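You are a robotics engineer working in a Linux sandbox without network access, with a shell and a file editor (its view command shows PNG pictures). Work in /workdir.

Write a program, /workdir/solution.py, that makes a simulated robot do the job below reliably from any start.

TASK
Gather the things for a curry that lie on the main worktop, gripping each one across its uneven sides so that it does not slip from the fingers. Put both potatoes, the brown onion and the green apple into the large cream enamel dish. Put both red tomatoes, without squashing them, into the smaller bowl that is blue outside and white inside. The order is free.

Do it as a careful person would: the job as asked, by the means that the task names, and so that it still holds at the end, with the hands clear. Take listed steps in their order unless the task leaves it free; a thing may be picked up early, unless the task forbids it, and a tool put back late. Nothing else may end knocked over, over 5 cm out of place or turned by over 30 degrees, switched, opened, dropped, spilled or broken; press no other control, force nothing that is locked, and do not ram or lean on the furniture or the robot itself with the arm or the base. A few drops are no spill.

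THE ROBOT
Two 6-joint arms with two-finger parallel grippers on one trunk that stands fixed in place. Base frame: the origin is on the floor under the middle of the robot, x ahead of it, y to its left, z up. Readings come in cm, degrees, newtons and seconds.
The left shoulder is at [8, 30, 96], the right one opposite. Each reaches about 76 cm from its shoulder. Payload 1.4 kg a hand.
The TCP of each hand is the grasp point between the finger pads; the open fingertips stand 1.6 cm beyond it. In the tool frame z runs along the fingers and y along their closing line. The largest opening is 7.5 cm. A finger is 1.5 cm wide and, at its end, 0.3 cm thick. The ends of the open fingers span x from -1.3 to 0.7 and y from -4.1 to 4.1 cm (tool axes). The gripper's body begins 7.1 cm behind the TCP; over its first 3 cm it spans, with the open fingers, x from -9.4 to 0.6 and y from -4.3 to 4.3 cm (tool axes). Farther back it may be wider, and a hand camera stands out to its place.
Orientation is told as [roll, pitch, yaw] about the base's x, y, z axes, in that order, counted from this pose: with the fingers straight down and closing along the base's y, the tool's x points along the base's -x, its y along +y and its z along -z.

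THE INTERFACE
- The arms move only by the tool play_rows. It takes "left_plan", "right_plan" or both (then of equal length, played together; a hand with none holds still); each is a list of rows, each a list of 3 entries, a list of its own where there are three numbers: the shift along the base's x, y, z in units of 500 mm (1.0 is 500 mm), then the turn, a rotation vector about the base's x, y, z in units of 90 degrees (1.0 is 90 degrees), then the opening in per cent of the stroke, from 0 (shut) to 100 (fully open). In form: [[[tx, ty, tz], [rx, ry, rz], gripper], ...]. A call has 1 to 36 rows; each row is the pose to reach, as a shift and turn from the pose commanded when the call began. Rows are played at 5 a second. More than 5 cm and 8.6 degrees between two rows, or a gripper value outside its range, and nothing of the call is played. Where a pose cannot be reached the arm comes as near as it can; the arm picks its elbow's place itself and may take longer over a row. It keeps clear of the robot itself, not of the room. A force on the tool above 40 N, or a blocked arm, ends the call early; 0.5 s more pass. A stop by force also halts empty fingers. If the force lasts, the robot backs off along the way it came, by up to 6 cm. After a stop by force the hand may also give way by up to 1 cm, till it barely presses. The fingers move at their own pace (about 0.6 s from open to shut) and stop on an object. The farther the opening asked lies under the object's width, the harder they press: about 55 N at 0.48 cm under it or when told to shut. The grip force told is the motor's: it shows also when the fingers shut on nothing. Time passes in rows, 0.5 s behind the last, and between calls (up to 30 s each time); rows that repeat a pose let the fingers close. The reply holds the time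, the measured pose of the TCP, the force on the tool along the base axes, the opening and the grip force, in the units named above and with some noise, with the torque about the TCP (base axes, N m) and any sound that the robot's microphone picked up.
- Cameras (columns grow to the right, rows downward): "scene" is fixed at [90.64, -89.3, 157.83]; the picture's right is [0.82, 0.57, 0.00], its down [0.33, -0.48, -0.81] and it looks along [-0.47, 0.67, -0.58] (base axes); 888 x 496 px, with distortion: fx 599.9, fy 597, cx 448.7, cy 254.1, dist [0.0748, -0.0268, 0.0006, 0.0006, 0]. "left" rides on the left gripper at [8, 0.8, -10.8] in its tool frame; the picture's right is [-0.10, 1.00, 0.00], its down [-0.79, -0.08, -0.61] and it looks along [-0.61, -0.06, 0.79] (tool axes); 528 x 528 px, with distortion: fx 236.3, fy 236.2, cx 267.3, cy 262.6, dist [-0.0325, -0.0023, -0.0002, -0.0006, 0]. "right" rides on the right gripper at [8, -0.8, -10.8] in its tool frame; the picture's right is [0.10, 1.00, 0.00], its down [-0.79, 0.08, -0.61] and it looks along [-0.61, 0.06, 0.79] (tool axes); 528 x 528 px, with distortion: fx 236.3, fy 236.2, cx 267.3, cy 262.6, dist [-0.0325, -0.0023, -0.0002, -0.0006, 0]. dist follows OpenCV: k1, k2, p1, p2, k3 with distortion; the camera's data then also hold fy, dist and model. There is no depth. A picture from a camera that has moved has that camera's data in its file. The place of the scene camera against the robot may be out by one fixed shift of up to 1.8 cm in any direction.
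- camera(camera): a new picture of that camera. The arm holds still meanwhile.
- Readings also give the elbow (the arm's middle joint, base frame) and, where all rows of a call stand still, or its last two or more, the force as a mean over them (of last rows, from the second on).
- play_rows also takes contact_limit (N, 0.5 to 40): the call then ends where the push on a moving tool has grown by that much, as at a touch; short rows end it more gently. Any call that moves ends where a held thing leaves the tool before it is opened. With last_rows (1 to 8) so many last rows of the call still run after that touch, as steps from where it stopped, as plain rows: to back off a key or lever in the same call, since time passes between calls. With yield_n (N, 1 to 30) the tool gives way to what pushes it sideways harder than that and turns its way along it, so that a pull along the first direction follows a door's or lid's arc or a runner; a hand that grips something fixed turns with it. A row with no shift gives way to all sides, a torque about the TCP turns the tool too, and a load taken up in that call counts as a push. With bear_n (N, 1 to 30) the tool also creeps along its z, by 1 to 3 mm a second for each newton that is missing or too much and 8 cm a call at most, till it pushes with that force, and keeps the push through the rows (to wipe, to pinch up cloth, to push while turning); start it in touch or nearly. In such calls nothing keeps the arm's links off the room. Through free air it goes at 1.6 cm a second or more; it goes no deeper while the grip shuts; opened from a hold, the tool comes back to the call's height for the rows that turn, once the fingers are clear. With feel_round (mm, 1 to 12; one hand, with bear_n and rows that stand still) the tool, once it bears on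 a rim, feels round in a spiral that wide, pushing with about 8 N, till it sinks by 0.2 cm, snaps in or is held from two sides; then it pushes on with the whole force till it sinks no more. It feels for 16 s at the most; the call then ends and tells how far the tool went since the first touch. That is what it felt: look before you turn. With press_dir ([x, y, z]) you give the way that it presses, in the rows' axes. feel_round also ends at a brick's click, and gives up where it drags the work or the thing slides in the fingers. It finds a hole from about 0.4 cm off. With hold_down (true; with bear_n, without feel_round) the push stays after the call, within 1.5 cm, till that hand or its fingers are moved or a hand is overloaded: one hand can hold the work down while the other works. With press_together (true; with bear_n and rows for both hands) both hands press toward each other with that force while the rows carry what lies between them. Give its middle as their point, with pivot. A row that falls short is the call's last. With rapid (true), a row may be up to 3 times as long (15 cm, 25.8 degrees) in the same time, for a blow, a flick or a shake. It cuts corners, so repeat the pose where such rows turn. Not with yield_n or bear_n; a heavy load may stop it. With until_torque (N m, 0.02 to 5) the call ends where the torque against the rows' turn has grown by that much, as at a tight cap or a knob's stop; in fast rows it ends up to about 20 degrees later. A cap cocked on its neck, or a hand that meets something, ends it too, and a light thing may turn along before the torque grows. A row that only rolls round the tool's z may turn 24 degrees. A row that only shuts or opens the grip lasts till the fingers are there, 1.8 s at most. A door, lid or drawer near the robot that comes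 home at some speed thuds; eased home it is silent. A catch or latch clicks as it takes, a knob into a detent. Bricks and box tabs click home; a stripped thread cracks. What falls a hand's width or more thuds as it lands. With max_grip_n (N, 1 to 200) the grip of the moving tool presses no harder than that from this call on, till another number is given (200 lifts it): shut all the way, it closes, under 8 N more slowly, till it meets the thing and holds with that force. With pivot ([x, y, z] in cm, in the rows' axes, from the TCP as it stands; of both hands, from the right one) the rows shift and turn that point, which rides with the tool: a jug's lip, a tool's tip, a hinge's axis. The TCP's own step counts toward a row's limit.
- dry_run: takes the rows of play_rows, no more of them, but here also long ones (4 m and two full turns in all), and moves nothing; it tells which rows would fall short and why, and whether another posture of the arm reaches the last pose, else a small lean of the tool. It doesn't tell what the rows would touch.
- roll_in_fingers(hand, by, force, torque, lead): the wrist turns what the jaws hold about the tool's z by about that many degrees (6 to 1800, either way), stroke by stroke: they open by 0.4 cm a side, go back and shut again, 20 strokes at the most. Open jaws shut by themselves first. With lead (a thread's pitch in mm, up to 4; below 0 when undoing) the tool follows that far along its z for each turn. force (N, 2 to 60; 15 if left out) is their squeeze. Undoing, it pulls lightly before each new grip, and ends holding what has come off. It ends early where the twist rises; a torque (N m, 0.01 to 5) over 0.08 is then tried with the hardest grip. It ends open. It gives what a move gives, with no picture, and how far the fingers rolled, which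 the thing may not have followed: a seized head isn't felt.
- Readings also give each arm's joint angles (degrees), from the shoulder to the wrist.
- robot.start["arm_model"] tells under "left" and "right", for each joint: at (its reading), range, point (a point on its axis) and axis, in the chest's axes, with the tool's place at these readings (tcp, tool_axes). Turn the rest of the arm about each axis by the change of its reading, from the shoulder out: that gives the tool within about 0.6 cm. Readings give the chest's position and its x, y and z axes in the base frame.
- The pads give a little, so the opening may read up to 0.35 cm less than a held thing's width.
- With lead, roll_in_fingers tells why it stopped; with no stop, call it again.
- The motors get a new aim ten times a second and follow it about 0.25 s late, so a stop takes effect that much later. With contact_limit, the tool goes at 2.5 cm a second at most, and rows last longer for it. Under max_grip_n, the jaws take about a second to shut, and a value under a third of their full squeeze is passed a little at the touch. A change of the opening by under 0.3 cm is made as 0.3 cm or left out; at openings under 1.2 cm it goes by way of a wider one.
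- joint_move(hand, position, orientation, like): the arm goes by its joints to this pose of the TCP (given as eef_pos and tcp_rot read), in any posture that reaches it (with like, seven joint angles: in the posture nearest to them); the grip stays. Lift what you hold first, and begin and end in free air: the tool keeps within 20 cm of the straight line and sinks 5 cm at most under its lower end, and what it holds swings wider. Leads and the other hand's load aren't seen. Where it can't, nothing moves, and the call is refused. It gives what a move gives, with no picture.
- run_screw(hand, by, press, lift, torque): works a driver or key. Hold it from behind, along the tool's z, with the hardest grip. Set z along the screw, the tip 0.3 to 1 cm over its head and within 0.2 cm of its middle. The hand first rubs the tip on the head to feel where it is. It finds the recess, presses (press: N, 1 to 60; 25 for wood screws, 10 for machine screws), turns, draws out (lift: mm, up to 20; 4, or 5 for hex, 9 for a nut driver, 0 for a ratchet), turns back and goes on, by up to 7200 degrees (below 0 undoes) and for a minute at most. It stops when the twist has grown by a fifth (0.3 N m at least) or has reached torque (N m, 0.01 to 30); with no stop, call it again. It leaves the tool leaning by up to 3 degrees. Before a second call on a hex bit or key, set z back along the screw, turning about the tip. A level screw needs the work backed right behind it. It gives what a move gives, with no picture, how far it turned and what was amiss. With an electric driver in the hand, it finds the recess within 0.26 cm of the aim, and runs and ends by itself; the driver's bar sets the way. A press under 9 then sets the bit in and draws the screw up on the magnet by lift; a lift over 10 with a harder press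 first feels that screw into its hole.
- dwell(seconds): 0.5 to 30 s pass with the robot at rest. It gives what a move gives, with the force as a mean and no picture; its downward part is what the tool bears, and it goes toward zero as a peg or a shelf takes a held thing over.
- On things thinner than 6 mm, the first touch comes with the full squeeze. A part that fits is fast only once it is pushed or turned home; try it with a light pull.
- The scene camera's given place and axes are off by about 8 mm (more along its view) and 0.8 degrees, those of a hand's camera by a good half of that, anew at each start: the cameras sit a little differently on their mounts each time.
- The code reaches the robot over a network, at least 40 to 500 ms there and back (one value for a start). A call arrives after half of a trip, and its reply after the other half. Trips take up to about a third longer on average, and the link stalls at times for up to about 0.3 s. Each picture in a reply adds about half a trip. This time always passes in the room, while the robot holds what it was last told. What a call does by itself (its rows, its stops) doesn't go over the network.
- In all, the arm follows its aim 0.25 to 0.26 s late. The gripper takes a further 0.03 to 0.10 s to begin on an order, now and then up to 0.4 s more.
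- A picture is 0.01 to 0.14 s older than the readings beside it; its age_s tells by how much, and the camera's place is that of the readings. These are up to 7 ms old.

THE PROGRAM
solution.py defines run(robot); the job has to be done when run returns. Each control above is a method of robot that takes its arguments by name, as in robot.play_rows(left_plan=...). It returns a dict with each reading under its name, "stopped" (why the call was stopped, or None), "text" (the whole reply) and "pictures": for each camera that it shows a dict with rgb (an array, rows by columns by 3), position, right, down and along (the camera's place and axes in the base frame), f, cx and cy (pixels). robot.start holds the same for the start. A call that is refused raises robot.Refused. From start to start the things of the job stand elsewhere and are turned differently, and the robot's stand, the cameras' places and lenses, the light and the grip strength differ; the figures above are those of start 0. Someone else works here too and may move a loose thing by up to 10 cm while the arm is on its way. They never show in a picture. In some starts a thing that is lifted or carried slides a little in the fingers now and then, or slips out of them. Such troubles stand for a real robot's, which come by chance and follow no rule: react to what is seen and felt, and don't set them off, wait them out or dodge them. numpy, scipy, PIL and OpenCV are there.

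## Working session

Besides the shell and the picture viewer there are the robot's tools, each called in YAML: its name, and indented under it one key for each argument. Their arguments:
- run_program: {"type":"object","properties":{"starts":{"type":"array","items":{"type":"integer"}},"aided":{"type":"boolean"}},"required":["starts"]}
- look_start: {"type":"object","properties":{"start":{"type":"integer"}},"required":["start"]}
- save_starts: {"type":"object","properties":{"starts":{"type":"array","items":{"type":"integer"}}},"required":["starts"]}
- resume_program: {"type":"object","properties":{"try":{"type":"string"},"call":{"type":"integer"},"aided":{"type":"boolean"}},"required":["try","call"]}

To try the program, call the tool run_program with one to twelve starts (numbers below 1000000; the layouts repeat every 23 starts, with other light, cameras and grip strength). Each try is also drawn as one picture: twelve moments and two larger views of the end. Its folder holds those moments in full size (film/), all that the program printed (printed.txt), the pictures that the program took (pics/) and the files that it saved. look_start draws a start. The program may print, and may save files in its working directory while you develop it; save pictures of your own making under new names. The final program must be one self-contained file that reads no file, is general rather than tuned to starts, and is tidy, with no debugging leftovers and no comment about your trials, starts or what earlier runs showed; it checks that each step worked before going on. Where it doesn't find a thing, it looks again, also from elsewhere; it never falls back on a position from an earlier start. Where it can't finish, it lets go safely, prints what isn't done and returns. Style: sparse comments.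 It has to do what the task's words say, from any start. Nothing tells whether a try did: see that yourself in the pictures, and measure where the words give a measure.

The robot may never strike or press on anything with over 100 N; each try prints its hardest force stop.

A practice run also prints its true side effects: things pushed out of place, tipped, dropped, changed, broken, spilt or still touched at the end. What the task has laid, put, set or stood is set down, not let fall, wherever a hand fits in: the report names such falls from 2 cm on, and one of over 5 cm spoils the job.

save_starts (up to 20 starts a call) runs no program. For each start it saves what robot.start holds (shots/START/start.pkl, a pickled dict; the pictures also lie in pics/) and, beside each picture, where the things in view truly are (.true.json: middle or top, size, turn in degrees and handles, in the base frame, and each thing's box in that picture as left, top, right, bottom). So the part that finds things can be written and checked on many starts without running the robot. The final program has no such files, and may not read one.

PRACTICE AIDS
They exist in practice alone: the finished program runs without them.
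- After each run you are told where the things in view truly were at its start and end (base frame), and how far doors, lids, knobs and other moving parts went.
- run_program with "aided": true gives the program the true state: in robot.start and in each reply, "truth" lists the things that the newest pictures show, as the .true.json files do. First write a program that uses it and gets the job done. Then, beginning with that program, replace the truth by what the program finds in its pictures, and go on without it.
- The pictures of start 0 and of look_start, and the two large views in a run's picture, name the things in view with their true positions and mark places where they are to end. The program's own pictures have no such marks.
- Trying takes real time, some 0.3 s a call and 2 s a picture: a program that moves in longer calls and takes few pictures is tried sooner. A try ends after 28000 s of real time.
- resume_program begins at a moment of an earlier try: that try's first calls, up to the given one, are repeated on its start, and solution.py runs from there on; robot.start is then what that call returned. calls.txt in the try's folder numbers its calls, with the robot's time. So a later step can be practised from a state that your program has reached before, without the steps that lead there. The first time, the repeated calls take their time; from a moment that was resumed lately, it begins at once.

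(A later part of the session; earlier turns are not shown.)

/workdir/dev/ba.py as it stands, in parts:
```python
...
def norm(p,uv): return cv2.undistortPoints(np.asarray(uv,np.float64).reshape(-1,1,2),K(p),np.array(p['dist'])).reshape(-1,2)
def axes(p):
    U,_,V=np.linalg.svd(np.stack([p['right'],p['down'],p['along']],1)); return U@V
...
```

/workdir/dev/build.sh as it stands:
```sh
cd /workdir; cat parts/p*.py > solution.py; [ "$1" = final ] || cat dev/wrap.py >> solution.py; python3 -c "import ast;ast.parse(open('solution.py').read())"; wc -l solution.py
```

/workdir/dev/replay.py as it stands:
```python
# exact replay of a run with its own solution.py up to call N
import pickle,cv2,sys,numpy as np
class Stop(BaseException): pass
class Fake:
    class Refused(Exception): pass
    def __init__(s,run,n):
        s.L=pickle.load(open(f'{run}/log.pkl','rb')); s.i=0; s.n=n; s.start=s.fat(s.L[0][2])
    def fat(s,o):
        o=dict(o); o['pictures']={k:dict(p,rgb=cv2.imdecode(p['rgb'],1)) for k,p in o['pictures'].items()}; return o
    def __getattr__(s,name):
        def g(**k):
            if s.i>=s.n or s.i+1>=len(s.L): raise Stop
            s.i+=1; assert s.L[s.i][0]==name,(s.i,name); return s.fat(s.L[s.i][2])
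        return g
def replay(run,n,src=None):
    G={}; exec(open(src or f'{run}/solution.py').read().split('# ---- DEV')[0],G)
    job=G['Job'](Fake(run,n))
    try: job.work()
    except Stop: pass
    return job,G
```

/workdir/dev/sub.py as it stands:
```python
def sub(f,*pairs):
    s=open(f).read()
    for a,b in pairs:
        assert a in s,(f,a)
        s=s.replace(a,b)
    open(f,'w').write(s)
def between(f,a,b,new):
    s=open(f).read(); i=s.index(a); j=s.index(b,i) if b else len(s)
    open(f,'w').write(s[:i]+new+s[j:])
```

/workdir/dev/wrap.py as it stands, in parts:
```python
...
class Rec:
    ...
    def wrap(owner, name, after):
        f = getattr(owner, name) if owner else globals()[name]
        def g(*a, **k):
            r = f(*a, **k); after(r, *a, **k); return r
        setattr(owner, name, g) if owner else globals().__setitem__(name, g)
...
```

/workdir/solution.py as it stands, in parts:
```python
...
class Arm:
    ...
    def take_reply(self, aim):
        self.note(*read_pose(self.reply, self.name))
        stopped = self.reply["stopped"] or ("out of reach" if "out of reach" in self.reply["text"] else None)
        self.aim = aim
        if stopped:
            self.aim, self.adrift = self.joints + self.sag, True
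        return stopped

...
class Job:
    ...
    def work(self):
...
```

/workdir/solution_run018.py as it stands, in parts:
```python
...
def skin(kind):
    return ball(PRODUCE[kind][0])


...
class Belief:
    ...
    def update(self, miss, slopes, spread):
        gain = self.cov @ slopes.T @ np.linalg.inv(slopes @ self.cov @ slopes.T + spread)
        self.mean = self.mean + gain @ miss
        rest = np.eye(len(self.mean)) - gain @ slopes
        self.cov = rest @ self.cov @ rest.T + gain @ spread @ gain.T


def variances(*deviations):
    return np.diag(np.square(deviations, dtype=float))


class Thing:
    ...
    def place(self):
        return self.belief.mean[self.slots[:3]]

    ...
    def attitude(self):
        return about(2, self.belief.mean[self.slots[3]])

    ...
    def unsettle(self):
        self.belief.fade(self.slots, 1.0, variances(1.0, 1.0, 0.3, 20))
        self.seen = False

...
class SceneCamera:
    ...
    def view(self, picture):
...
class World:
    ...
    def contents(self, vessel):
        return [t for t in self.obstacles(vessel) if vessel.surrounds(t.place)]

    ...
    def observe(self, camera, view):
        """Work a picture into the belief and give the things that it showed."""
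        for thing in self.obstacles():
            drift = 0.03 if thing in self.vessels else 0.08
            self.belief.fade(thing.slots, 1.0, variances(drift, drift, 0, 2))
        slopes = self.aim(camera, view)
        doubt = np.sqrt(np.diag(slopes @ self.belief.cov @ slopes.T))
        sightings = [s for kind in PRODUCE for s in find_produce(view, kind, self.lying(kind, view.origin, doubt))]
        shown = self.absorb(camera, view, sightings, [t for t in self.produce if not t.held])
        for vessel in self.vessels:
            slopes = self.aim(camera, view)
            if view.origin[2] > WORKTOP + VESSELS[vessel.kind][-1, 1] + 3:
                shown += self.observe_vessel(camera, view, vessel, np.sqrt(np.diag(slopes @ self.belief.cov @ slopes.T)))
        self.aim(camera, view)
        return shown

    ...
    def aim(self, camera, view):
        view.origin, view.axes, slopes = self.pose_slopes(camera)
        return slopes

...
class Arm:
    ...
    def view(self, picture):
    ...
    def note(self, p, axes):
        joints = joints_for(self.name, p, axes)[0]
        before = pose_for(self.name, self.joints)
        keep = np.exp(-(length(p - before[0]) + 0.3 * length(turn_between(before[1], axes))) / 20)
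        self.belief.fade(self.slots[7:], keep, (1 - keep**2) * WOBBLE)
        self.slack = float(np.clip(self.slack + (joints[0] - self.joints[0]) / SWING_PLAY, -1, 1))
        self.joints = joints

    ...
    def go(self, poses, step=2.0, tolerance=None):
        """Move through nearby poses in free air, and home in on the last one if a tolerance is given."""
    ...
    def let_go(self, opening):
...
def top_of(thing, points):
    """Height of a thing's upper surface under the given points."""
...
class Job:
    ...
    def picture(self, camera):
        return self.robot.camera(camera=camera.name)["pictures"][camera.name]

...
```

resume_program:
  try: "018_start68"
  call: 138
  aided: true

```text
start 68: the program ran to its end; ended at 247 s after 2 calls; force stops 0; side effects: apple is still touched; picture: runs/020_start68/film.png
truly, at the start (base frame, cm): potato middle [53.4, -25.1, 91.8], turned 92.0 degrees; enamel dish middle [71.4, -21.0, 93.8], turned 90.0 degrees; onion middle [53.8, -14.2, 92.8], turned 127.0 degrees; potato middle [56.1, -49.0, 91.8], turned -178.0 degrees; apple middle [56.0, 1.7, 92.8], turned -152.0 degrees; tomato middle [53.6, 14.0, 92.4]; porridge bowl middle [69.5, 12.0, 92.9], turned 90.0 degrees; tomato middle [57.5, 30.9, 92.4]; worktop top drawer middle [79.7, 29.2, 78.8], slid to 0.0 (shut 0.0, open 54.0); plate cupboard left door middle [54.8, -15.1, 49.2], turned to 0.0 degrees (shut 0.0, open 100.0)
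truly, at the end (base frame, cm): potato middle [73.9, -23.3, 92.5], turned 27.0 degrees; enamel dish middle [71.4, -21.0, 93.8], turned 90.0 degrees; onion middle [68.3, -26.5, 95.1], turned 150.0 degrees; potato middle [74.7, -16.9, 93.1], turned 143.0 degrees; apple middle [65.1, -19.5, 99.4], turned -172.0 degrees; tomato middle [53.6, 14.0, 92.4]; porridge bowl middle [69.5, 12.0, 92.9], turned 90.0 degrees; tomato middle [57.5, 30.9, 92.4]; sandwich press switch middle [87.7, -26.5, 92.5], turned to -7.0 degrees (shut -7.0, open 7.0); slice of bread middle [85.6, -38.2, 92.1]; orange half middle [83.5, 4.0, 93.0], turned 90.0 degrees; sandwich press plate middle [97.2, -17.0, 98.6], turned to -0.0 degrees (shut 0.0, open 100.0); bread board middle [85.5, -44.5, 90.7], turned 90.0 degrees; plastic board middle [83.5, 8.2, 90.6], turned 90.0 degrees; sandwich press middle [99.6, -17.0, 93.1], turned -90.0 degrees; orange half middle [83.5, 12.5, 93.0], turned 90.0 degrees
truly, parts that move: worktop top drawer slides from 0 (shut) to 540 (open) mm: 0 at the start, 0 to 0 on the way, 0 at the end; plate cupboard left door turns from 0 (shut) to 100 (open) degrees: 0 at the start, 0 to 0 on the way, 0 at the end; sandwich press switch turns from -7 (shut) to 7 (open) degrees: -7 at the start, -7 to -7 on the way, -7 at the end; sandwich press plate turns from 0 (shut) to 100 (open) degrees: 0.1 at the start, 0 to 0.1 on the way, -0 at the end; plate cupboard right door turns from 0 (shut) to 100 (open) degrees: 0 at the start, 0 to 0 on the way, 0 at the end
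{'stopped': None, 'time': 245.9, 'right_eef_pos': [64.77, -19.33, 99.6], 'right_tcp_rot': [6.0, -47.1, 0.7], 'right_contact_force': [-2.4, 0.6, -4.5], 'right_torque': [0.01, -0.06, -0.03], 'right_width': 6.87, 'right_grip_force': 17.7, 'right_joint angles': [10.1, 43.2, 0.0, 51.8, 37.6, 90.8, 6.4], 'right_elbow': [25.8, -26.51, 115.22], "right joints allow a turn about the tool's z of": [110.0, -120.0]}
[{'name': 'potato', 'centre': [73.9, -23.3, 92.5], 'size': [8.2, 6.0, 5.0], 'yaw': 27.0, 'tilt': 25, 'foot_top_z': [88.2, 96.8]}, {'name': 'onion', 'centre': [68.3, -26.5, 95.1], 'size': [6.8, 6.8, 6.6], 'yaw': 150.0, 'tilt': 39, 'foot_top_z': [89.6, 100.7]}, {'name': 'potato', 'centre': [74.7, -16.9, 93.1], 'size': [8.2, 6.0, 5.0], 'yaw': 143.0, 'tilt': 46, 'foot_top_z': [89.2, 97.0]}, {'name': 'apple', 'centre': [65.1, -19.5, 99.4], 'size': [7.0, 7.0, 6.6], 'yaw': -172.0, 'tilt': 20, 'foot_top_z': [95.1, 103.8]}]
[{'name': 'potato', 'centre': [73.9, -23.3, 92.5], 'size': [8.2, 6.0, 5.0], 'yaw': 27.0, 'tilt': 25, 'foot_top_z': [88.2, 96.8]}, {'name': 'onion', 'centre': [68.3, -26.5, 95.1], 'size': [6.8, 6.8, 6.6], 'yaw': 150.0, 'tilt': 39, 'foot_top_z': [89.6, 100.7]}, {'name': 'potato', 'centre': [74.7, -16.9, 93.1], 'size': [8.2, 6.0, 5.0], 'yaw': 143.0, 'tilt': 46, 'foot_top_z': [89.2, 97.0]}, {'name': 'apple', 'centre': [65.1, -19.5, 99.4], 'size': [7.0, 7.0, 6.6], 'yaw': -172.0, 'tilt': 20, 'foot_top_z': [95.1, 103.8]}]
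```

```bash
cd /workdir && cp solution_run018.py solution.py; cat dev/rel.py; grep -h "PLAN.* dish" runs/015*/trace.txt runs/014*/trace.txt | awk '{print $4}' | sed 's/c//' | sort -n | tail -20 | tr '\n' ' '
```

```text
import sys,pickle,re,numpy as np
np.set_printoptions(suppress=True,precision=1,linewidth=200)
K={'potato':.15,'onion':-.4,'apple':.3,'tomato':0}
for d in sys.argv[1:]:
    L=pickle.load(open(d+'/log.pkl','rb'));tr=open(d+'/trace.txt').read().split('\n');print(d)
    plan=None;V={}
    for i,l in enumerate(tr):
        if l.startswith('PLAN'):
            if 'load at' in l: plan=l
            else: kind=l.split()[2]; gt=re.search(r'tilt(\w+)',l)[1]
        m=re.match(r'(\d+) look (\w+)',l)
        if not m: 
            m=re.search(r' at \[(.*?)\] w',l)
            if m: at=np.array(m[1].split(),float)
            continue
        T=L[int(m[1])][2].get('truth',[]); V.update({t['name']:np.array(t['centre'])*[1,1,0] for t in T})
        if not plan or m[2]=='scene' or not V: continue
        c=V['porridge bowl' if kind=='tomato' else 'enamel dish']
        pos=lambda t:np.array(t['centre'])-c+[0,0,K[t['name']]]
        if 'LOAD' in l:
            h=[pos(t) for t in T if t['name']==kind]; held=max(h,key=lambda p:p[2]) if h else np.zeros(3); short=at-np.array(re.search(r' p\[(.*?)\]',plan)[1].split(),float)
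        else:
            pl=np.array(plan.split('load at')[1].strip(' []').split(),float)
            end=min([pos(t) for t in T if t['name']==kind] or [np.zeros(3)],key=lambda p:np.linalg.norm(p-held))
            print(' ',kind[:2],'g'+gt,*plan.split()[3:6],'plan',pl,'lag',short,'err',held-pl-short,'end',end,f'fall {held[2]-end[2]:.1f}'); plan=None
5.1 5.1 5.1 5.4 5.7 5.8 5.8 6.0 6.6 7.0 8.3 8.7 8.7 8.8 9.0 9.3 9.6 10.4 10.5 11.8 
```

save_starts:
  starts: [68]

```text
shots/68: start.pkl, pics/000_scene.true.json, pics/000_right.true.json, pics/000_left.true.json
```

```bash
cd /workdir && cat > dev/picreplay.py <<'E'
# approximate replay from a run's pictures alone
import sys,json,cv2,glob,os,pickle,numpy as np
np.set_printoptions(suppress=True,precision=2,linewidth=190)
class Stop(BaseException): pass
def picreplay(run,start,until,src=None):
    G={}; exec(open(src or f'{run}/solution.py').read()+open('dev/wrap.py').read(),G)
    files=[f[:-4] for f in sorted(glob.glob(f'{run}/pics/*.png')) if not os.path.basename(f).startswith('000')]
    class R:
        class Refused(Exception): pass
        n=0
        def camera(s,camera):
            f=files.pop(0); s.n=int(os.path.basename(f)[:3])
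            if s.n>until: raise Stop
            assert f.endswith(camera),(f,camera)
            p=json.load(open(f+'.json')); p['rgb']=cv2.imread(f+'.png')[...,::-1]
            if camera!='scene':
                arm=job.arms[camera=='right']; v=G['View'](p); ax=v.axes@arm.given_mount[1].T; setp(arm,v.origin-ax@arm.given_mount[0],ax)
            return {'pictures':{camera:p}}
    r=R(); r.start=pickle.load(open(f'shots/{start}/start.pkl','rb'))
    def setp(arm,p,ax):
        h=arm.name; arm.reply=dict(arm.reply); arm.reply[h+'_eef_pos']=p; arm.reply[h+'_tcp_rot']=G['Rotation'].from_matrix(ax@G['DOWN']).as_euler('xyz',degrees=True)
    W=[0]
    def play(arm,aims,**o):
        setp(arm,*G['pose_for'](arm.name,aims[-1]-arm.sag-arm.trend*arm.lag)); h=arm.name
        arm.reply[h+'_width']=max(arm.opening,W[0]); arm.reply[h+'_grip_force']=10*(arm.opening<W[0]); return arm.take_reply(aims[-1])
    g0=G['Arm'].grip
    def grip(arm,t): W[0]=2*G['PRODUCE'][t.kind][0][1]-.1; g0(arm,t)
    G['Arm'].play=play; G['Arm'].grip=grip; G['instrument'](lambda:r.n)
    job=G['Job'](r)
    try: job.work()
    except Stop: pass
    except AssertionError as e: print('diverged',e)
    return job,G
if __name__=='__main__':
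    job,G=picreplay(sys.argv[1],int(sys.argv[2]),int(sys.argv[3]))
    print('\n'.join(l for l in G['TRACE'] if '  t' not in l)[-6000:]); print(job.arms[1].error)
E
python3 dev/picreplay.py runs/018_start68 68 172
```

```text
diverged ('runs/018_start68/pics/074_scene', 'right')
1 RELOC tomato [57.45 28.96 92.4 ] cov1.00
1 RELOC tomato [53.47 12.31 92.4 ] cov1.00
1 RELOC potato [ 53.89 -27.17  91.95] cov0.94
1 RELOC onion [ 54.18 -15.83  92.4 ] cov0.94
1 RELOC apple [56.04  0.3  93.1 ] cov0.94
1 RELOC potato [ 57.18 -50.63  91.95] cov0.78
1 RELOC dish [ 71.82 -21.78  97.5 ] cov0.98
1 RELOC bowl [69.65 11.58 95.5 ] cov0.93
1 look scene to[57.4 30.5 92.4] to[53.5 13.4 92.4] po[ 53.9 -25.7  91.9]93 on[ 54.2 -14.5  92.4] ap[56.   1.  93.1] po[ 57.2 -49.7  91.9]51 di[ 71.8 -21.6  97.5] bo[69.6 11.5 95.5] 
12 look left to[53.7 13.9 92.4] to[57.6 30.7 92.4] ap[56.   1.6 93.1] on[ 54.1 -14.1  92.4] di[ 71.7 -21.1  97.5] bo[69.6 11.9 95.5] 
15 look left to[57.5 30.7 92.4] to[53.6 13.9 92.4] po[ 56.7 -49.6  91.9]52 ap[55.8  1.6 93.1] on[ 54.  -14.2  92.4] po[ 53.8 -25.5  92. ]93 di[ 71.5 -21.1  97.5] bo[69.5 11.9 95.5] 
17 look left to[57.4 30.6 92.4] to[53.6 13.9 92.4] ap[55.8  1.6 93.1] on[ 54.1 -14.2  92.4] po[ 53.8 -25.6  92. ]91 po[ 56.7 -49.6  91.9]52 di[ 71.5 -21.2  97.5] bo[69.4 11.9 95.5] 
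26 RELOC potato [ 56.12 -48.35  91.95] cov0.94
26 look right to[53.5 14.  92.4] on[ 53.9 -14.   92.4] ap[55.9  1.6 93.1] po[ 53.5 -25.1  92. ]84 po[ 56.5 -48.7  92. ]2 di[ 71.3 -20.8  97.6] bo[69.3 12.  95.5] 
29 look right on[ 53.6 -14.   92.4] po[ 53.1 -25.   92. ]80 ap[55.7  1.6 93.1] to[53.3 13.9 92.4] di[ 71.  -20.9  97.5] bo[69.2 11.9 95.5] 
31 look right on[ 53.5 -14.   92.4] to[53.3 13.9 92.4] to[57.3 30.6 92.4] po[ 56.  -48.7  92. ]3 po[ 53. -25.  92.]78 ap[55.8  1.7 93.1] di[ 71.  -20.9  97.5] bo[69.1 11.9 95.5] 
32 look scene to[53.3 13.9 92.4] to[57.4 30.7 92.4] ap[55.7  1.6 93.1] on[ 53.7 -14.   92.3] po[ 55.8 -48.7  92. ]5 po[ 53.2 -25.   92. ]83 di[ 71.  -21.   97.5] bo[69.2 11.9 95.5] 
PLAN right potato c3.0 tilt4 slope-4 q456 [79. -0. 71.] span49.3 h10.0 p[ 53.14 -25.23  92.55] c[-0.18 -0.    0.6 ]
PLAN right potato c3.0 tilt4 slope-4 q456 [79. -0. 71.] span49.3 h10.0 p[ 53.14 -25.23  92.55] c[-0.18 -0.    0.6 ]
35 look scene to[53.3 14.  92.4] to[57.4 30.7 92.4] on[ 53.7 -14.   92.3] ap[55.7  1.6 93.1] po[ 53.3 -25.1  91.9]86 di[ 71.1 -21.   97.5] bo[69.2 11.9 95.5] 
36 look right on[ 53.4 -14.2  92.3] po[ 52.8 -25.2  92. ]90 ap[55.4  1.4 93.1] di[ 70.7 -21.2  97.5] 
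PLAN right potato c2.7 tilt3 slope-3 q456 [80. -1. 78.] span49.0 h10.0 p[ 52.79 -25.43  92.4 ] c[-0.28 -0.    0.44]
39 look right on[ 53.4 -14.3  92.3] po[ 52.8 -25.1  92. ]92 di[ 70.8 -21.2  97.5] 
42 look right po[ 52.8 -25.1  92. ]93 on[ 53.4 -14.3  92.3] 
44 look right po[ 52.9 -25.1  92. ]94 
48 look right ap[55.5  1.4 93.1] di[ 70.8 -21.1  97.5] LOAD [-0.41  0.    0.29]
PLAN right dish c1.8 tilt52 slope-19 q456 [27. 10. 33.] span49.7 h9.0 p[ 71.67 -25.06  93.64] load at [ 1.25 -3.64 93.75]
51 look scene to[57.3 30.6 92.4] to[53.2 13.8 92.4] ap[55.5  1.4 93.1] on[ 53.4 -14.2  92.3] po[ 55.3 -48.8  92. ]9 di[ 70.8 -21.1  97.5] bo[69.1 11.7 95.5] 
52 look right  LOAD [-0.42  0.    0.28]
PLAN right dish c1.7 tilt52 slope-19 q456 [27. 10. 33.] span49.7 h9.0 p[ 71.67 -25.09  93.63] load at [ 1.25 -3.64 93.75]
54 look scene to[53.2 13.8 92.4] to[57.3 30.6 92.4] on[ 53.4 -14.2  92.3] ap[55.5  1.4 93.1] po[ 55.2 -48.8  92. ]16 di[ 70.8 -21.2  97.5] bo[69.1 11.7 95.5] 
70 look right on[ 53.6 -14.2  92.3] di[ 71.  -21.2  97.5] LOAD [-0.42  0.    0.28]
PLAN right dish c2.5 tilt52 slope-19 q456 [27. 10. 33.] span49.9 h9.0 p[ 71.84 -25.11  93.63] load at [ 1.25 -3.64 93.75]
71 look scene to[53.2 13.8 92.4] to[57.3 30.6 92.4] ap[55.6  1.4 93.1] on[ 53.6 -14.2  92.3] po[ 55.5 -48.9  92. ]16 di[ 71.  -21.2  97.5] bo[69.2 11.7 95.5] 
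[-0.52  1.02 -1.14  2.66  1.39  1.24  0.21 -0.02 -0.   -0.01 -0.    0.02  0.01]
```

```bash
cd /workdir && python3 - <<'E'
exec(open('dev/sub.py').read())
sub('dev/picreplay.py',("G['Arm'].play=play;","l0=G['Arm'].let_go\n    def let_go(arm,o): W[0]=0; l0(arm,o)\n    G['Arm'].let_go=let_go; G['Arm'].sink=lambda a,P:(a.go(P),0)[1]; G['Plan'].close_in=lambda *a:0\n    G['Arm'].play=play;"))
E
python3 dev/picreplay.py runs/018_start68 68 172; ls runs/018_start68/pics | grep png | sed -n 12,40p | tr '\n' ' '; sed -n 30,75p runs/018_start68/calls.txt | tr '\n' ';'
```

```text
diverged ('runs/018_start68/pics/074_scene', 'right')
1 RELOC tomato [57.45 28.96 92.4 ] cov1.00
1 RELOC tomato [53.47 12.31 92.4 ] cov1.00
1 RELOC potato [ 53.89 -27.17  91.95] cov0.94
1 RELOC onion [ 54.18 -15.83  92.4 ] cov0.94
1 RELOC apple [56.04  0.3  93.1 ] cov0.94
1 RELOC potato [ 57.18 -50.63  91.95] cov0.78
1 RELOC dish [ 71.82 -21.78  97.5 ] cov0.98
1 RELOC bowl [69.65 11.58 95.5 ] cov0.93
1 look scene to[57.4 30.5 92.4] to[53.5 13.4 92.4] po[ 53.9 -25.7  91.9]93 on[ 54.2 -14.5  92.4] ap[56.   1.  93.1] po[ 57.2 -49.7  91.9]51 di[ 71.8 -21.6  97.5] bo[69.6 11.5 95.5] 
12 look left to[53.7 13.9 92.4] to[57.6 30.7 92.4] ap[56.   1.6 93.1] on[ 54.1 -14.1  92.4] di[ 71.7 -21.1  97.5] bo[69.6 11.9 95.5] 
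15 look left to[57.5 30.7 92.4] to[53.6 13.9 92.4] po[ 56.7 -49.6  91.9]52 ap[55.8  1.6 93.1] on[ 54.  -14.2  92.4] po[ 53.8 -25.5  92. ]93 di[ 71.5 -21.1  97.5] bo[69.5 11.9 95.5] 
17 look left to[57.4 30.6 92.4] to[53.6 13.9 92.4] ap[55.8  1.6 93.1] on[ 54.1 -14.2  92.4] po[ 53.8 -25.6  92. ]91 po[ 56.7 -49.6  91.9]52 di[ 71.5 -21.2  97.5] bo[69.4 11.9 95.5] 
26 RELOC potato [ 56.12 -48.35  91.95] cov0.94
26 look right to[53.5 14.  92.4] on[ 53.9 -14.   92.4] ap[55.9  1.6 93.1] po[ 53.5 -25.1  92. ]84 po[ 56.5 -48.7  92. ]2 di[ 71.3 -20.8  97.6] bo[69.3 12.  95.5] 
29 look right on[ 53.6 -14.   92.4] po[ 53.1 -25.   92. ]80 ap[55.7  1.6 93.1] to[53.3 13.9 92.4] di[ 71.  -20.9  97.5] bo[69.2 11.9 95.5] 
31 look right on[ 53.5 -14.   92.4] to[53.3 13.9 92.4] to[57.3 30.6 92.4] po[ 56.  -48.7  92. ]3 po[ 53. -25.  92.]78 ap[55.8  1.7 93.1] di[ 71.  -20.9  97.5] bo[69.1 11.9 95.5] 
32 look scene to[53.3 13.9 92.4] to[57.4 30.7 92.4] ap[55.7  1.6 93.1] on[ 53.7 -14.   92.3] po[ 55.8 -48.7  92. ]5 po[ 53.2 -25.   92. ]83 di[ 71.  -21.   97.5] bo[69.2 11.9 95.5] 
PLAN right potato c3.0 tilt4 slope-4 q456 [79. -0. 71.] span49.3 h10.0 p[ 53.14 -25.23  92.55] c[-0.18 -0.    0.6 ]
PLAN right potato c3.0 tilt4 slope-4 q456 [79. -0. 71.] span49.3 h10.0 p[ 53.14 -25.23  92.55] c[-0.18 -0.    0.6 ]
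35 look scene to[53.3 14.  92.4] to[57.4 30.7 92.4] on[ 53.7 -14.   92.3] ap[55.7  1.6 93.1] po[ 53.3 -25.1  91.9]86 di[ 71.1 -21.   97.5] bo[69.2 11.9 95.5] 
36 look right on[ 53.4 -14.2  92.3] po[ 52.8 -25.2  92. ]90 ap[55.4  1.4 93.1] di[ 70.7 -21.2  97.5] 
PLAN right potato c2.7 tilt3 slope-3 q456 [80. -1. 78.] span49.0 h10.0 p[ 52.79 -25.43  92.4 ] c[-0.28 -0.    0.44]
39 look right on[ 53.4 -14.3  92.3] po[ 52.8 -25.1  92. ]92 di[ 70.8 -21.2  97.5] 
42 look right po[ 52.8 -25.1  92. ]93 on[ 53.4 -14.3  92.3] 
44 look right po[ 52.9 -25.1  92. ]94 
48 look right ap[55.5  1.4 93.1] di[ 70.8 -21.1  97.5] LOAD [-0.41  0.    0.29]
PLAN right dish c1.8 tilt52 slope-19 q456 [27. 10. 33.] span49.7 h9.0 p[ 71.67 -25.06  93.64] load at [ 1.25 -3.64 93.75]
51 look scene to[57.3 30.6 92.4] to[53.2 13.8 92.4] ap[55.5  1.4 93.1] on[ 53.4 -14.2  92.3] po[ 55.3 -48.8  92. ]9 di[ 70.8 -21.1  97.5] bo[69.1 11.7 95.5] 
52 look right  LOAD [-0.42  0.    0.28]
PLAN right dish c1.7 tilt52 slope-19 q456 [27. 10. 33.] span49.7 h9.0 p[ 71.67 -25.09  93.63] load at [ 1.25 -3.64 93.75]
54 look scene to[53.2 13.8 92.4] to[57.3 30.6 92.4] on[ 53.4 -14.2  92.3] ap[55.5  1.4 93.1] po[ 55.2 -48.8  92. ]16 di[ 70.8 -21.2  97.5] bo[69.1 11.7 95.5] 
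70 look right on[ 53.6 -14.2  92.3] di[ 71.  -21.2  97.5] LOAD [-0.42  0.    0.28]
PLAN right dish c2.5 tilt52 slope-19 q456 [27. 10. 33.] span49.9 h9.0 p[ 71.84 -25.11  93.63] load at [ 1.25 -3.64 93.75]
71 look scene to[53.2 13.8 92.4] to[57.3 30.6 92.4] ap[55.6  1.4 93.1] on[ 53.6 -14.2  92.3] po[ 55.5 -48.9  92. ]16 di[ 71.  -21.2  97.5] bo[69.2 11.7 95.5] 
[-0.52  1.02 -1.14  2.66  1.39  1.24  0.21 -0.02 -0.   -0.01 -0.    0.02  0.01]
026_right.png 029_right.png 031_right.png 032_scene.png 035_scene.png 036_right.png 039_right.png 042_right.png 044_right.png 048_right.png 051_scene.png 052_right.png 054_scene.png 070_right.png 071_scene.png 074_scene.png 075_right.png 077_scene.png 078_right.png 080_right.png 082_right.png 085_right.png 089_right.png 091_scene.png 092_right.png 094_scene.png 109_right.png 110_scene.png 112_scene.png 30 51.0 s play_rows;31 52.4 s play_rows;32 52.6 s camera;33 54.6 s play_rows;34 54.9 s camera;35 56.9 s play_rows;36 57.2 s camera;37 60.6 s play_rows;38 63.6 s play_rows;39 63.8 s camera;40 69.3 s play_rows;41 69.5 s camera;42 70.1 s camera;43 73.4 s play_rows;44 73.7 s camera;45 75.3 s play_rows;46 76.7 s play_rows;47 78.1 s play_rows;48 79.9 s play_rows;49 81.5 s play_rows;50 83.8 s play_rows;51 85.4 s play_rows;52 87.0 s play_rows;53 89.6 s play_rows;54 91.2 s play_rows;55 97.8 s play_rows;56 98.1 s camera;57 98.7 s camera;58 105.4 s play_rows;59 105.7 s camera;60 106.3 s camera;61 108.6 s play_rows;62 108.9 s camera;63 109.4 s camera;64 112.2 s play_rows;65 112.5 s camera;66 114.5 s play_rows;67 114.8 s camera;68 116.8 s play_rows;69 117.0 s camera;70 120.6 s play_rows;71 123.4 s play_rows;72 123.7 s camera;73 129.1 s play_rows;74 129.4 s camera;75 130.0 s camera;
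```

```bash
cd /workdir && diff runs/018_start68/solution.py solution_run018.py && echo same; python3 - <<'E'
import sys; sys.path.insert(0,'dev')
from picreplay import *
job,G=picreplay('runs/018_start68',68,72)
print('\n'.join(l[:150] for l in G['TRACE'][-16:]))
E
grep -n "let_go" dev/picreplay.py; sed -n '/    def put/,/    def withdraw/p' runs/018_start68/solution.py
```

```text
same
44   t0 r n6 at [ 52.8  -25.38  92.39] w 5.6000000000000005 10 F [0.0, 0.0, -0.9] 
44   t0 r n11 at [ 52.59 -25.42 103.88] w 5.6000000000000005 10 F [0.0, 0.0, -0.9] 
48 look right ap[55.5  1.4 93.1] di[ 70.8 -21.1  97.5] LOAD [-0.41  0.    0.29]
PLAN right dish c1.8 tilt52 slope-19 q456 [27. 10. 33.] span49.7 h9.0 p[ 71.67 -25.06  93.64] load at [ 1.25 -3.64 93.75]
48   t0 r n17 at [ 70.98 -23.96 102.4 ] w 5.6000000000000005 10 F [0.0, 0.0, -0.9] 
51 look scene to[57.3 30.6 92.4] to[53.2 13.8 92.4] ap[55.5  1.4 93.1] on[ 53.4 -14.2  92.3] po[ 55.3 -48.8  92. ]9 di[ 70.8 -21.1  97.5] bo[69.1 11.7
52 look right  LOAD [-0.42  0.    0.28]
PLAN right dish c1.7 tilt52 slope-19 q456 [27. 10. 33.] span49.7 h9.0 p[ 71.67 -25.09  93.63] load at [ 1.25 -3.64 93.75]
52   t0 r n5 at [ 70.81 -23.63 102.93] w 5.6000000000000005 10 F [0.0, 0.0, -0.9] 
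52   t0 r n4 at [ 70.96 -23.96 102.4 ] w 5.6000000000000005 10 F [0.0, 0.0, -0.9] 
54 look scene to[53.2 13.8 92.4] to[57.3 30.6 92.4] on[ 53.4 -14.2  92.3] ap[55.5  1.4 93.1] po[ 55.2 -48.8  92. ]16 di[ 70.8 -21.2  97.5] bo[69.1 11.
70 look right on[ 53.6 -14.2  92.3] di[ 71.  -21.2  97.5] LOAD [-0.42  0.    0.28]
PLAN right dish c2.5 tilt52 slope-19 q456 [27. 10. 33.] span49.9 h9.0 p[ 71.84 -25.11  93.63] load at [ 1.25 -3.64 93.75]
70   t0 r n36 at [ 63.58 -26.11 108.64] w 5.6000000000000005 10 F [0.0, 0.0, -0.9] 
70   t0 r n23 at [ 71.3  -23.94 102.47] w 5.6000000000000005 10 F [0.0, 0.0, -0.9] 
71 look scene to[53.2 13.8 92.4] to[57.3 30.6 92.4] ap[55.6  1.4 93.1] on[ 53.6 -14.2  92.3] po[ 55.5 -48.9  92. ]16 di[ 71.  -21.2  97.5] bo[69.2 11.
28:    l0=G['Arm'].let_go
29:    def let_go(arm,o): W[0]=0; l0(arm,o)
30:    G['Arm'].let_go=let_go; G['Arm'].sink=lambda a,P:(a.go(P),0)[1]; G['Plan'].close_in=lambda *a:0
    def put(self, arm, target):
        arm.rise()
        self.look(arm)
        plan = self.hover(arm, target, lambda former: plan_release(self.world, arm, target, former))
        arm.go(plan.way(plan.height, 3.6), 1.0)
        self.look(self.scene)
        plan.close_in(3.6)
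        if arm.sink([plan.pose(height) for height in (2.4, 1.2, 0, -0.8)]) > min(2.0 + 0.5 * arm.load.tries, 4.0):
            raise Setback(f"something is in the way of the {arm.load.kind}")
        arm.let_go(min(FULL_OPENING, arm.width + 1.0))

    def deliver(self, arm):
        """Set the load down in its vessel or, failing that, on the worktop within reach of the vessel's arm."""
        thing = arm.load
        nearest = self.arm_for(thing.goal)
        spots = sorted(self.spots, key=lambda s: max(length(s.place - arm_base(a.name)) for a in (arm, nearest)))
        spots = [s for s in spots if all(distance_to(t, s.place) > 4.5 for t in self.world.obstacles())]
        for target in [thing.goal] * 3 * (arm is nearest) + spots:
            try:
                return self.put(arm, target)
            except Setback:
                if not arm.holds():
                    raise
                thing.tries += 1
        raise Setback(f"found no place for the {thing.kind}")

    def withdraw(self, arm):
```

```bash
cd /workdir && python3 - <<'E'
exec(open('dev/sub.py').read())
sub('dev/picreplay.py',("G['Arm'].play=play;","num=lambda f:int(os.path.basename(f)[:3])\n    G['Plan'].is_below_hand=lambda p:not(files[0].endswith('scene') and num(files[1])==num(files[0])+1)\n    G['Arm'].play=play;"))
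E
python3 dev/picreplay.py runs/018_start68 68 172 | cut -c1-190 | tail -42
```

```text
PLAN right dish c6.2 tilt56 slope45 q456 [ 20.  -6. -62.] span49.6 h10.5 p[ 73.12 -15.61  94.45] load at [ 2.75  5.7  94.3 ]
91 look scene to[53.2 13.6 92.4] to[57.3 30.4 92.4] on[ 53.4 -14.4  92.3] ap[55.5  1.2 93.1] po[ 73.4 -23.4  92.7]21 di[ 70.9 -21.4  97.5] bo[69.1 11.5 95.5] 
92 look right po[ 73.2 -23.6  92.6]22 LOAD [-0.65  0.    0.12]
PLAN right dish c6.5 tilt57 slope37 q456 [ 24. -22. -61.] span50.1 h10.0 p[ 73.22 -17.47  94.2 ] load at [ 2.53  3.38 94.51]
94 look scene to[53.2 13.7 92.4] to[57.3 30.5 92.4] on[ 53.4 -14.4  92.3] ap[55.5  1.2 93.1] di[ 70.9 -21.4  97.5] bo[69.1 11.5 95.5] 
109 look right po[ 73.8 -17.3  94. ]-26 po[ 73.  -23.8  92.7]21 di[ 70.9 -21.4  97.5] 
110 look scene to[53.2 13.7 92.4] to[57.3 30.5 92.4] ap[55.5  1.3 93.1] on[ 53.5 -14.3  92.3] po[ 73.5 -23.7  92.3]31 po[ 71.6 -17.7  96.5]-52 di[ 70.9 -21.4  97.5] bo[69.1 11.6 95.5] 
PLAN right onion c1.2 tilt32 slope0 q456 [ 38.  -8. -13.] span43.5 h9.5 p[ 53.13 -14.38  92.28] c[-0.31 -0.    0.16]
PLAN right onion c1.2 tilt32 slope0 q456 [ 38.  -8. -13.] span43.5 h9.5 p[ 53.13 -14.38  92.28] c[-0.31 -0.    0.16]
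112 look scene to[57.3 30.5 92.4] to[53.2 13.7 92.4] on[ 53.5 -14.3  92.3] ap[55.5  1.3 93.1] di[ 70.9 -21.4  97.5] bo[69.1 11.6 95.5] 
113 look right on[ 53.4 -14.3  92.3] ap[55.5  1.2 93.1] bo[69.1 11.5 95.5] 
PLAN right onion c0.8 tilt32 slope0 q456 [ 38.  -8. -13.] span43.4 h9.5 p[ 53.04 -14.37  92.29] c[-0.31 -0.    0.16]
115 look right ap[55.5  1.2 93.1] on[ 53.4 -14.3  92.3] 
118 look right ap[55.4  1.2 93.1] on[ 53.4 -14.3  92.3] 
121 look right ap[55.4  1.2 93.1] on[ 53.4 -14.2  92.3] 
124 look right ap[55.4  1.1 93.1] di[ 70.8 -21.5  97.5] bo[69.  11.4 95.5] LOAD [-0.29  0.    0.26]
PLAN right dish c3.5 tilt49 slope-25 q456 [ 30. -14.  22.] span48.8 h8.5 p[ 68.09 -27.01  94.8 ] load at [-2.29 -5.38 94.8 ]
127 look scene to[53.1 13.6 92.4] to[57.2 30.4 92.4] ap[55.4  1.1 93.1] po[ 73.5 -23.7  92.1]38 di[ 70.7 -21.5  97.5] bo[69.  11.4 95.5] 
128 look right po[ 73.6 -23.7  92.2]42 di[ 70.8 -21.5  97.5] LOAD [-0.29  0.    0.26]
PLAN right dish c3.3 tilt50 slope-18 q456 [ 28. -17.   9.] span48.6 h8.5 p[ 67.89 -24.73  94.4 ] load at [-2.47 -3.19 94.44]
130 look scene to[53.1 13.6 92.4] to[57.2 30.4 92.4] ap[55.4  1.2 93.1] po[ 73.7 -23.6  92.1]47 di[ 70.7 -21.5  97.5] bo[69.  11.5 95.5] 
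140 look right po[ 71.8 -17.7  96.4]-33 po[ 73.7 -23.6  92.2]26 on[ 68.3 -26.5  94.5] di[ 70.8 -21.4  97.5] 
141 look scene to[53.1 13.7 92.4] to[57.2 30.5 92.4] ap[55.4  1.2 93.1] on[ 68.1 -26.4  95. ] po[ 73.7 -23.5  92.1]31 di[ 70.8 -21.4  97.5] bo[69.  11.5 95.5] 
PLAN right apple c0.8 tilt37 slope0 q456 [42. -3. -4.] span48.8 h9.0 p[55.31  1.18 92.32] c[-0.6  -0.   -0.57]
PLAN right apple c0.8 tilt37 slope0 q456 [42. -3. -4.] span48.8 h9.0 p[55.31  1.18 92.32] c[-0.6  -0.   -0.57]
143 look scene to[53.1 13.7 92.4] to[57.2 30.5 92.4] ap[55.4  1.3 93.1] on[ 68.1 -26.5  95. ] di[ 70.8 -21.4  97.5] bo[69.  11.5 95.5] 
144 look right to[53.1 13.6 92.4] ap[55.4  1.3 93.1] to[57.2 30.4 92.4] bo[69.  11.5 95.5] 
PLAN right apple c0.2 tilt37 slope0 q456 [42. -3. -4.] span48.8 h9.0 p[55.28  1.2  92.33] c[-0.6  -0.   -0.57]
147 look right ap[55.4  1.2 93.1] to[53.2 13.6 92.4] to[57.3 30.4 92.4] 
149 look right to[53.2 13.5 92.4] ap[55.3  1.2 93.1] to[57.3 30.4 92.4] 
151 look right to[57.2 30.4 92.4] to[53.1 13.5 92.5] ap[55.2  1.3 93.1] 
156 look right to[57.2 30.4 92.4] to[53.2 13.6 92.5] LOAD [-0.69  0.   -0.64]
PLAN right dish c17.5 tilt48 slope-2 q456 [ 34. -20. -16.] span48.3 h6.0 p[ 65.18 -21.02  95.78] load at [-5.58  0.49 96.71]
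158 look scene to[57.2 30.5 92.4] to[53.1 13.7 92.5] on[ 68.  -26.4  95. ] di[ 70.8 -21.5  97.5] bo[69.  11.6 95.5] 
159 look right po[ 73.9 -23.4  92.4]31 po[ 72.  -18.   95.1]-32 on[ 68.1 -26.   95.5] di[ 70.7 -21.4  97.5] LOAD [-0.7   0.   -0.65]
PLAN right dish c10.8 tilt49 slope18 q456 [34. 22. -4.] span48.9 h7.0 p[ 65.63 -18.69  95.38] load at [-5.01  2.46 96.29]
161 look scene to[57.2 30.5 92.4] to[53.1 13.7 92.5] bo[69.  11.5 95.5] 
171 look right ap[ 67.4 -19.7  94.4] on[ 67.6 -26.1  95.4] po[ 73.9 -23.7  92.3]26 po[ 73.3 -17.6  95. ]-31 di[ 70.7 -21.5  97.5] 
172 look scene to[53.1 13.7 92.5] to[57.1 30.5 92.4] ap[ 67.5 -19.6  94. ] on[ 67.8 -26.1  95.3] po[ 74.5 -23.6  92.1]41 di[ 70.7 -21.5  97.5] bo[69.  11.6 95.5] 
PLAN left tomato c1.1 tilt20 slope0 q456 [62.  0. -0.] span49.1 h9.0 p[56.78 30.48 92.33] c[-0.37  0.    0.05]
PLAN left tomato c1.1 tilt20 slope0 q456 [62.  0. -0.] span49.1 h9.0 p[56.78 30.48 92.33] c[-0.37  0.    0.05]
[-0.83  0.92 -1.41  3.58  1.5   1.44  0.12 -0.01  0.01 -0.    0.01  0.01  0.01]
```

```bash
cd /workdir && python3 - <<'E'
exec(open('dev/sub.py').read())
sub('parts/p4.py',("""        self.aim(camera, view)
        return shown
""","""            self.settle(vessel, shown)
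        self.aim(camera, view)
        return shown

    def settle(self, vessel, shown):
        \"\"\"Nothing floats: a piece that seems to do so in a vessel is drawn onto what lies under it.\"\"\"
        under = [vessel]
        for thing in sorted(self.contents(vessel), key=lambda t: t.place[2]):
            steps = 0.2 * np.eye(4)[:, :3]
            points = (thing.place + steps)[:, None] + skin(thing.kind) @ thing.attitude.T
            *shifted, gap = np.min([(points[..., 2] - top_of(t, points)).min(1) for t in under], 0)
            if thing in shown and gap > 0.2:
                slopes = np.zeros((1, len(self.belief.mean)))
                slopes[0, thing.slots[:3]] = np.clip((np.array(shifted) - gap) / 0.2, -1, 1)
                self.belief.update([-gap], slopes, variances(0.4))
            under.append(thing)
"""))
E
sh dev/build.sh final; cp solution.py dev/cand.py; cp solution_run018.py solution.py
cat > dev/shadow.py <<'E'
# run a changed tracker beside the exact replay and compare both with the truth at each release plan
import sys,numpy as np,pickle,itertools; sys.path.insert(0,'dev')
from replay import Fake,Stop
np.set_printoptions(suppress=True,precision=1,linewidth=190)
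run=sys.argv[1]
G={}; exec(open(f'{run}/solution.py').read().split('# ---- DEV')[0],G)
H={}; exec(open('dev/cand.py').read(),H)
fake=Fake(run,9999); job=G['Job'](fake); sh=H['Job'](fake)
M=dict(zip(job.arms+[job.scene]+job.world.produce+job.world.vessels,sh.arms+[sh.scene]+sh.world.produce+sh.world.vessels))
H['Arm'].play=lambda *a,**k:None
def after(o,n,f,before=False):
    g=getattr(o,n)
    def w(*a,**k):
        if before: f(None,*a)
        r=g(*a,**k)
        if not before: f(r,*a)
        return r
    setattr(o,n,w)
def tr(r,a,aim): M[a].reply=a.reply; M[a].note(*G['read_pose'](a.reply,a.name))
after(G['Arm'],'take_reply',tr)
after(G['Arm'],'grip',lambda r,a,t:M[a].grip(min([u for u in sh.world.produce if u.kind==t.kind],key=lambda u:np.linalg.norm(u.place-t.place))))
after(G['Arm'],'let_go',lambda r,a,o:M[a].let_go(o),True)
after(G['Thing'],'unsettle',lambda r,t:M[t].unsettle())
def look(j,c):
    p=j.picture(c); s=M[c]
    if c.name!='scene': s.white,s.mount=c.white,c.mount
    sh.world.observe(s,s.view(p)); return j.world.observe(c,c.view(p))
G['Job'].look=look
K={'potato':.15,'onion':-.4,'apple':.3,'tomato':0}; rows=[]
def errs(w,v,T,c):
    out=[]
    for t in w.contents(v):
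        P=[np.array(u['centre'])+[0,0,K[t.kind]]-c for u in T if u['name']==t.kind]
        out.append((t.kind,min([t.place-v.place*[1,1,0]-p for p in P] or [np.zeros(3)],key=np.linalg.norm)))
    return out
p0=G['plan_release']
def pr(w,a,v,former=None):
    if former and v.kind!='worktop':
        T=[u for i in range(fake.i-5,fake.i+1) for u in fake.L[i][2].get('truth',[]) if fake.L[i][0]=='camera']
        c=[np.array(u['centre'])*[1,1,0] for u in T if u['name']==('enamel dish' if v.kind=='dish' else 'porridge bowl')][-1]
        rows.extend((k,e,f) for (k,e),(_,f) in zip(errs(w,v,T,c),errs(sh.world,M[v],T,c)))
    return p0(w,a,v,former)
G['plan_release']=pr
try: job.work()
except (Stop,AssertionError): pass
n=np.linalg.norm
print(run,fake.i,' '.join(f'{k[:2]} {n(e):.1f}>{n(f):.1f}' for k,e,f in rows))
E
export OMP_NUM_THREADS=1 OPENBLAS_NUM_THREADS=1; ls -d runs/015* runs/017* | xargs -P 2 -n 1 python3 dev/shadow.py; python3 - <<'E'
import sys; sys.path.insert(0,'dev')
from picreplay import *
job,G=picreplay('runs/018_start68',68,172,'dev/cand.py')
print('\n'.join(l[:190] for l in G['TRACE'] if '  t' not in l and ('po[ 7' in l or 'right dish' in l))[-2700:])
E
```

```text
1422 solution.py
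runs/015_start40 211 po 0.2>0.1 po 0.1>0.1 po 0.4>0.6 po 0.1>0.2 po 0.2>0.6 on 0.3>0.3 to 0.3>0.3 to 0.3>0.3
runs/015_start41 214 po 0.4>0.3 po 0.6>0.4 po 0.3>0.4 po 1.4>0.2 po 0.4>0.5 po 1.0>0.3 on 0.4>0.4 to 0.3>0.3
runs/015_start42 226 po 0.1>0.1 po 0.4>0.3 po 0.1>0.1 po 0.2>0.2 po 0.1>0.1 on 0.9>0.7 po 0.2>0.2 po 0.1>0.2 on 0.9>0.8 to 0.2>0.1 to 0.2>0.2
runs/015_start43 211 po 0.1>0.1 po 0.2>0.2 po 0.3>0.2 po 0.2>0.2 po 0.7>0.7 on 0.6>0.6 to 0.2>0.2 to 0.3>0.2
runs/015_start44 221 po 0.2>0.3 po 0.3>0.2 po 0.4>0.5 po 0.6>0.6 po 0.4>0.5 on 0.4>0.4 to 0.4>0.2 to 0.4>0.3
runs/015_start45 223 po 0.2>0.2 po 0.3>0.3 po 0.9>0.4 po 0.3>0.3 po 0.8>0.3 po 0.3>0.2 po 0.8>0.7 on 1.0>0.6 po 0.4>0.3 po 0.8>0.8 on 1.0>0.6 to 0.2>0.2
runs/015_start46 220 po 0.3>0.3 po 0.2>0.1 po 0.7>0.6 po 0.1>0.1 po 0.3>0.2 on 0.4>0.4 to 0.4>0.2
runs/015_start47 213 po 0.5>0.2 po 0.4>0.3 po 0.3>0.3 po 0.4>0.3 po 0.4>0.3 po 0.3>0.3 po 0.1>0.2 on 0.5>0.5 to 0.2>0.2
runs/015_start49 227 po 0.2>0.2 po 0.2>0.2 po 0.7>0.7 po 0.3>0.3 po 0.7>0.7 po 0.2>0.2 po 0.4>0.5 on 0.5>0.5 to 0.2>0.2
runs/015_start48 246 po 0.1>0.1 po 0.1>0.1 po 0.9>0.2 po 0.1>0.1 po 0.7>0.1 on 0.5>0.3 to 0.2>0.2
runs/015_start50 223 po 0.2>0.3 po 0.2>0.3 po 0.1>0.2 po 0.5>0.4 po 0.3>0.2 po 0.6>0.4 on 0.7>0.8 to 0.5>0.3
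runs/017_start51 210 po 0.2>0.2 po 0.2>0.2 po 0.2>0.2 po 0.2>0.2 po 0.2>0.1 on 0.8>0.8 to 0.1>0.1
diverged ('runs/018_start68/pics/094_scene', 'right')
PLAN right dish c1.8 tilt52 slope-19 q456 [27. 10. 33.] span49.7 h9.0 p[ 71.67 -25.06  93.64] load at [ 1.25 -3.64 93.75]
PLAN right dish c1.7 tilt52 slope-19 q456 [27. 10. 33.] span49.7 h9.0 p[ 71.67 -25.09  93.63] load at [ 1.25 -3.64 93.75]
70 look right po[ 73.4 -23.3  92.8]35 di[ 71.  -21.3  97.5] 
71 look scene to[53.2 13.7 92.4] to[57.3 30.5 92.4] ap[55.6  1.3 93.1] on[ 53.5 -14.3  92.3] po[ 55.5 -49.   92. ]14 po[ 73.4 -23.2  92.7]30 di[ 71.  -21.3  97.5] bo[69.2 11.6 95.5] 
74 look scene to[53.3 13.7 92.4] to[57.3 30.5 92.4] po[ 73.5 -23.2  92.7]27 po[ 55.5 -49.   92. ]13 on[ 53.5 -14.3  92.3] ap[55.6  1.3 93.1] di[ 70.9 -21.3  97.5] bo[69.2 11.6 95.5] 
77 look scene to[53.2 13.7 92.4] to[57.3 30.5 92.4] on[ 53.4 -14.3  92.3] po[ 55.3 -49.3  92. ]11 ap[55.5  1.3 93.1] po[ 73.3 -23.3  92.7]25 di[ 70.8 -21.4  97.5] bo[69.1 11.5 95.5] 
PLAN right dish c5.8 tilt53 slope46 q456 [ 26.  -0. -65.] span50.1 h11.0 p[ 73.04 -17.39  94.43] load at [ 2.67  3.94 94.24]
91 look scene to[53.2 13.6 92.4] to[57.3 30.4 92.4] on[ 53.4 -14.4  92.3] ap[55.5  1.2 93.1] po[ 73.4 -23.4  92.7]21 bo[69.1 11.5 95.5] 
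92 look right po[ 73.2 -23.6  92.6]22 LOAD [-0.65  0.    0.12]
```

```bash
cd /workdir && sed -i "s/G\['Arm'\].play=play;/G['Job'].look_for=lambda *a:0; G['Arm'].play=play;/" dev/picreplay.py && python3 - <<'E'
import sys; sys.path.insert(0,'dev')
from picreplay import *
job,G=picreplay('runs/018_start68',68,172,'dev/cand.py')
print('\n'.join(l[:190] for l in G['TRACE'] if '  t' not in l and ('po[ 7' in l or 'right dish' in l))[-2100:])
E
```

```text
.6]22 LOAD [-0.65  0.    0.12]
PLAN right dish c5.8 tilt61 slope35 q456 [ 22. -32. -62.] span49.9 h10.5 p[ 73.24 -17.4   93.95] load at [ 2.61  3.51 94.31]
109 look right po[ 74.2 -17.1  93.4]-27 po[ 72.9 -23.8  92.7]21 on[ 53.5 -14.3  92.3] di[ 70.9 -21.4  97.5] 
110 look scene to[53.2 13.7 92.4] to[57.3 30.5 92.4] ap[55.5  1.3 93.1] on[ 53.5 -14.3  92.3] po[ 72.7 -23.6  92.5]30 di[ 70.8 -21.4  97.5] bo[69.1 11.6 95.5] 
PLAN right dish c1.7 tilt50 slope22 q456 [ 27.   7. -23.] span48.5 h8.5 p[ 67.68 -17.62  94.5 ] load at [-2.63  3.86 94.52]
127 look scene to[53.1 13.6 92.4] to[57.2 30.4 92.4] ap[55.4  1.2 93.1] po[ 73.  -23.6  92.3]35 di[ 70.7 -21.5  97.5] bo[69.  11.4 95.5] 
128 look right po[ 73.1 -23.6  92.4]42 di[ 70.7 -21.5  97.5] LOAD [-0.29  0.    0.27]
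PLAN right dish c0.2 tilt48 slope17 q456 [ 32.   8. -16.] span49.2 h9.0 p[ 67.71 -18.72  93.82] load at [-2.62  2.79 93.84]
130 look scene to[53.1 13.7 92.4] to[57.2 30.5 92.4] ap[55.4  1.3 93.1] po[ 73.4 -23.5  92.3]47 po[ 74.  -17.5  93.5]-25 di[ 70.7 -21.4  97.5] bo[69.  11.5 95.5] 
140 look right po[ 74.1 -17.1  93.4]-24 po[ 73.5 -23.3  92.3]27 on[ 68.2 -26.   94.5] di[ 70.8 -21.2  97.5] 
141 look scene to[52.9 14.  92.4] to[56.9 30.8 92.4] ap[55.3  1.6 93.1] on[ 68.3 -25.9  94.7] po[ 73.7 -23.   92.2]31 di[ 70.8 -21.   97.5] bo[68.8 12.  95.5] 
PLAN right dish c7.1 tilt49 slope23 q456 [ 31.  13. -20.] span49.0 h9.0 p[ 67.13 -17.17  94.13] load at [-3.46  3.41 94.97]
159 look right po[ 74.  -16.8  93.2]-24 po[ 73.9 -22.7  92.4]31 on[ 68.5 -25.3  95.1] di[ 70.8 -20.8  97.5] LOAD [-0.74  0.   -0.58]
PLAN right dish c4.1 tilt49 slope21 q456 [ 29.   6. -23.] span48.9 h8.5 p[ 67.54 -16.98  94.27] load at [-3.12  3.49 95.14]
161 look scene to[52.8 14.2 92.5] to[56.7 31.  92.4] po[ 74.  -22.6  92.3]48 bo[68.7 12.2 95.5] 
171 look right ap[ 67.8 -18.8  93.8] on[ 68.3 -25.2  94.8] po[ 74.9 -16.5  93.3]-29 po[ 74.  -22.8  92.3]37 di[ 70.8 -20.6  97.5] 
172 look scene to[52.5 14.5 92.5] to[56.4 31.3 92.4] ap[ 67.6 -18.5  93.8] on[ 68.  -24.7  94.9] po[ 74.5 -22.4  92. ]49 di[ 70.7 -20.4  97.5] bo[68.5 12.6 95.5] 
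```

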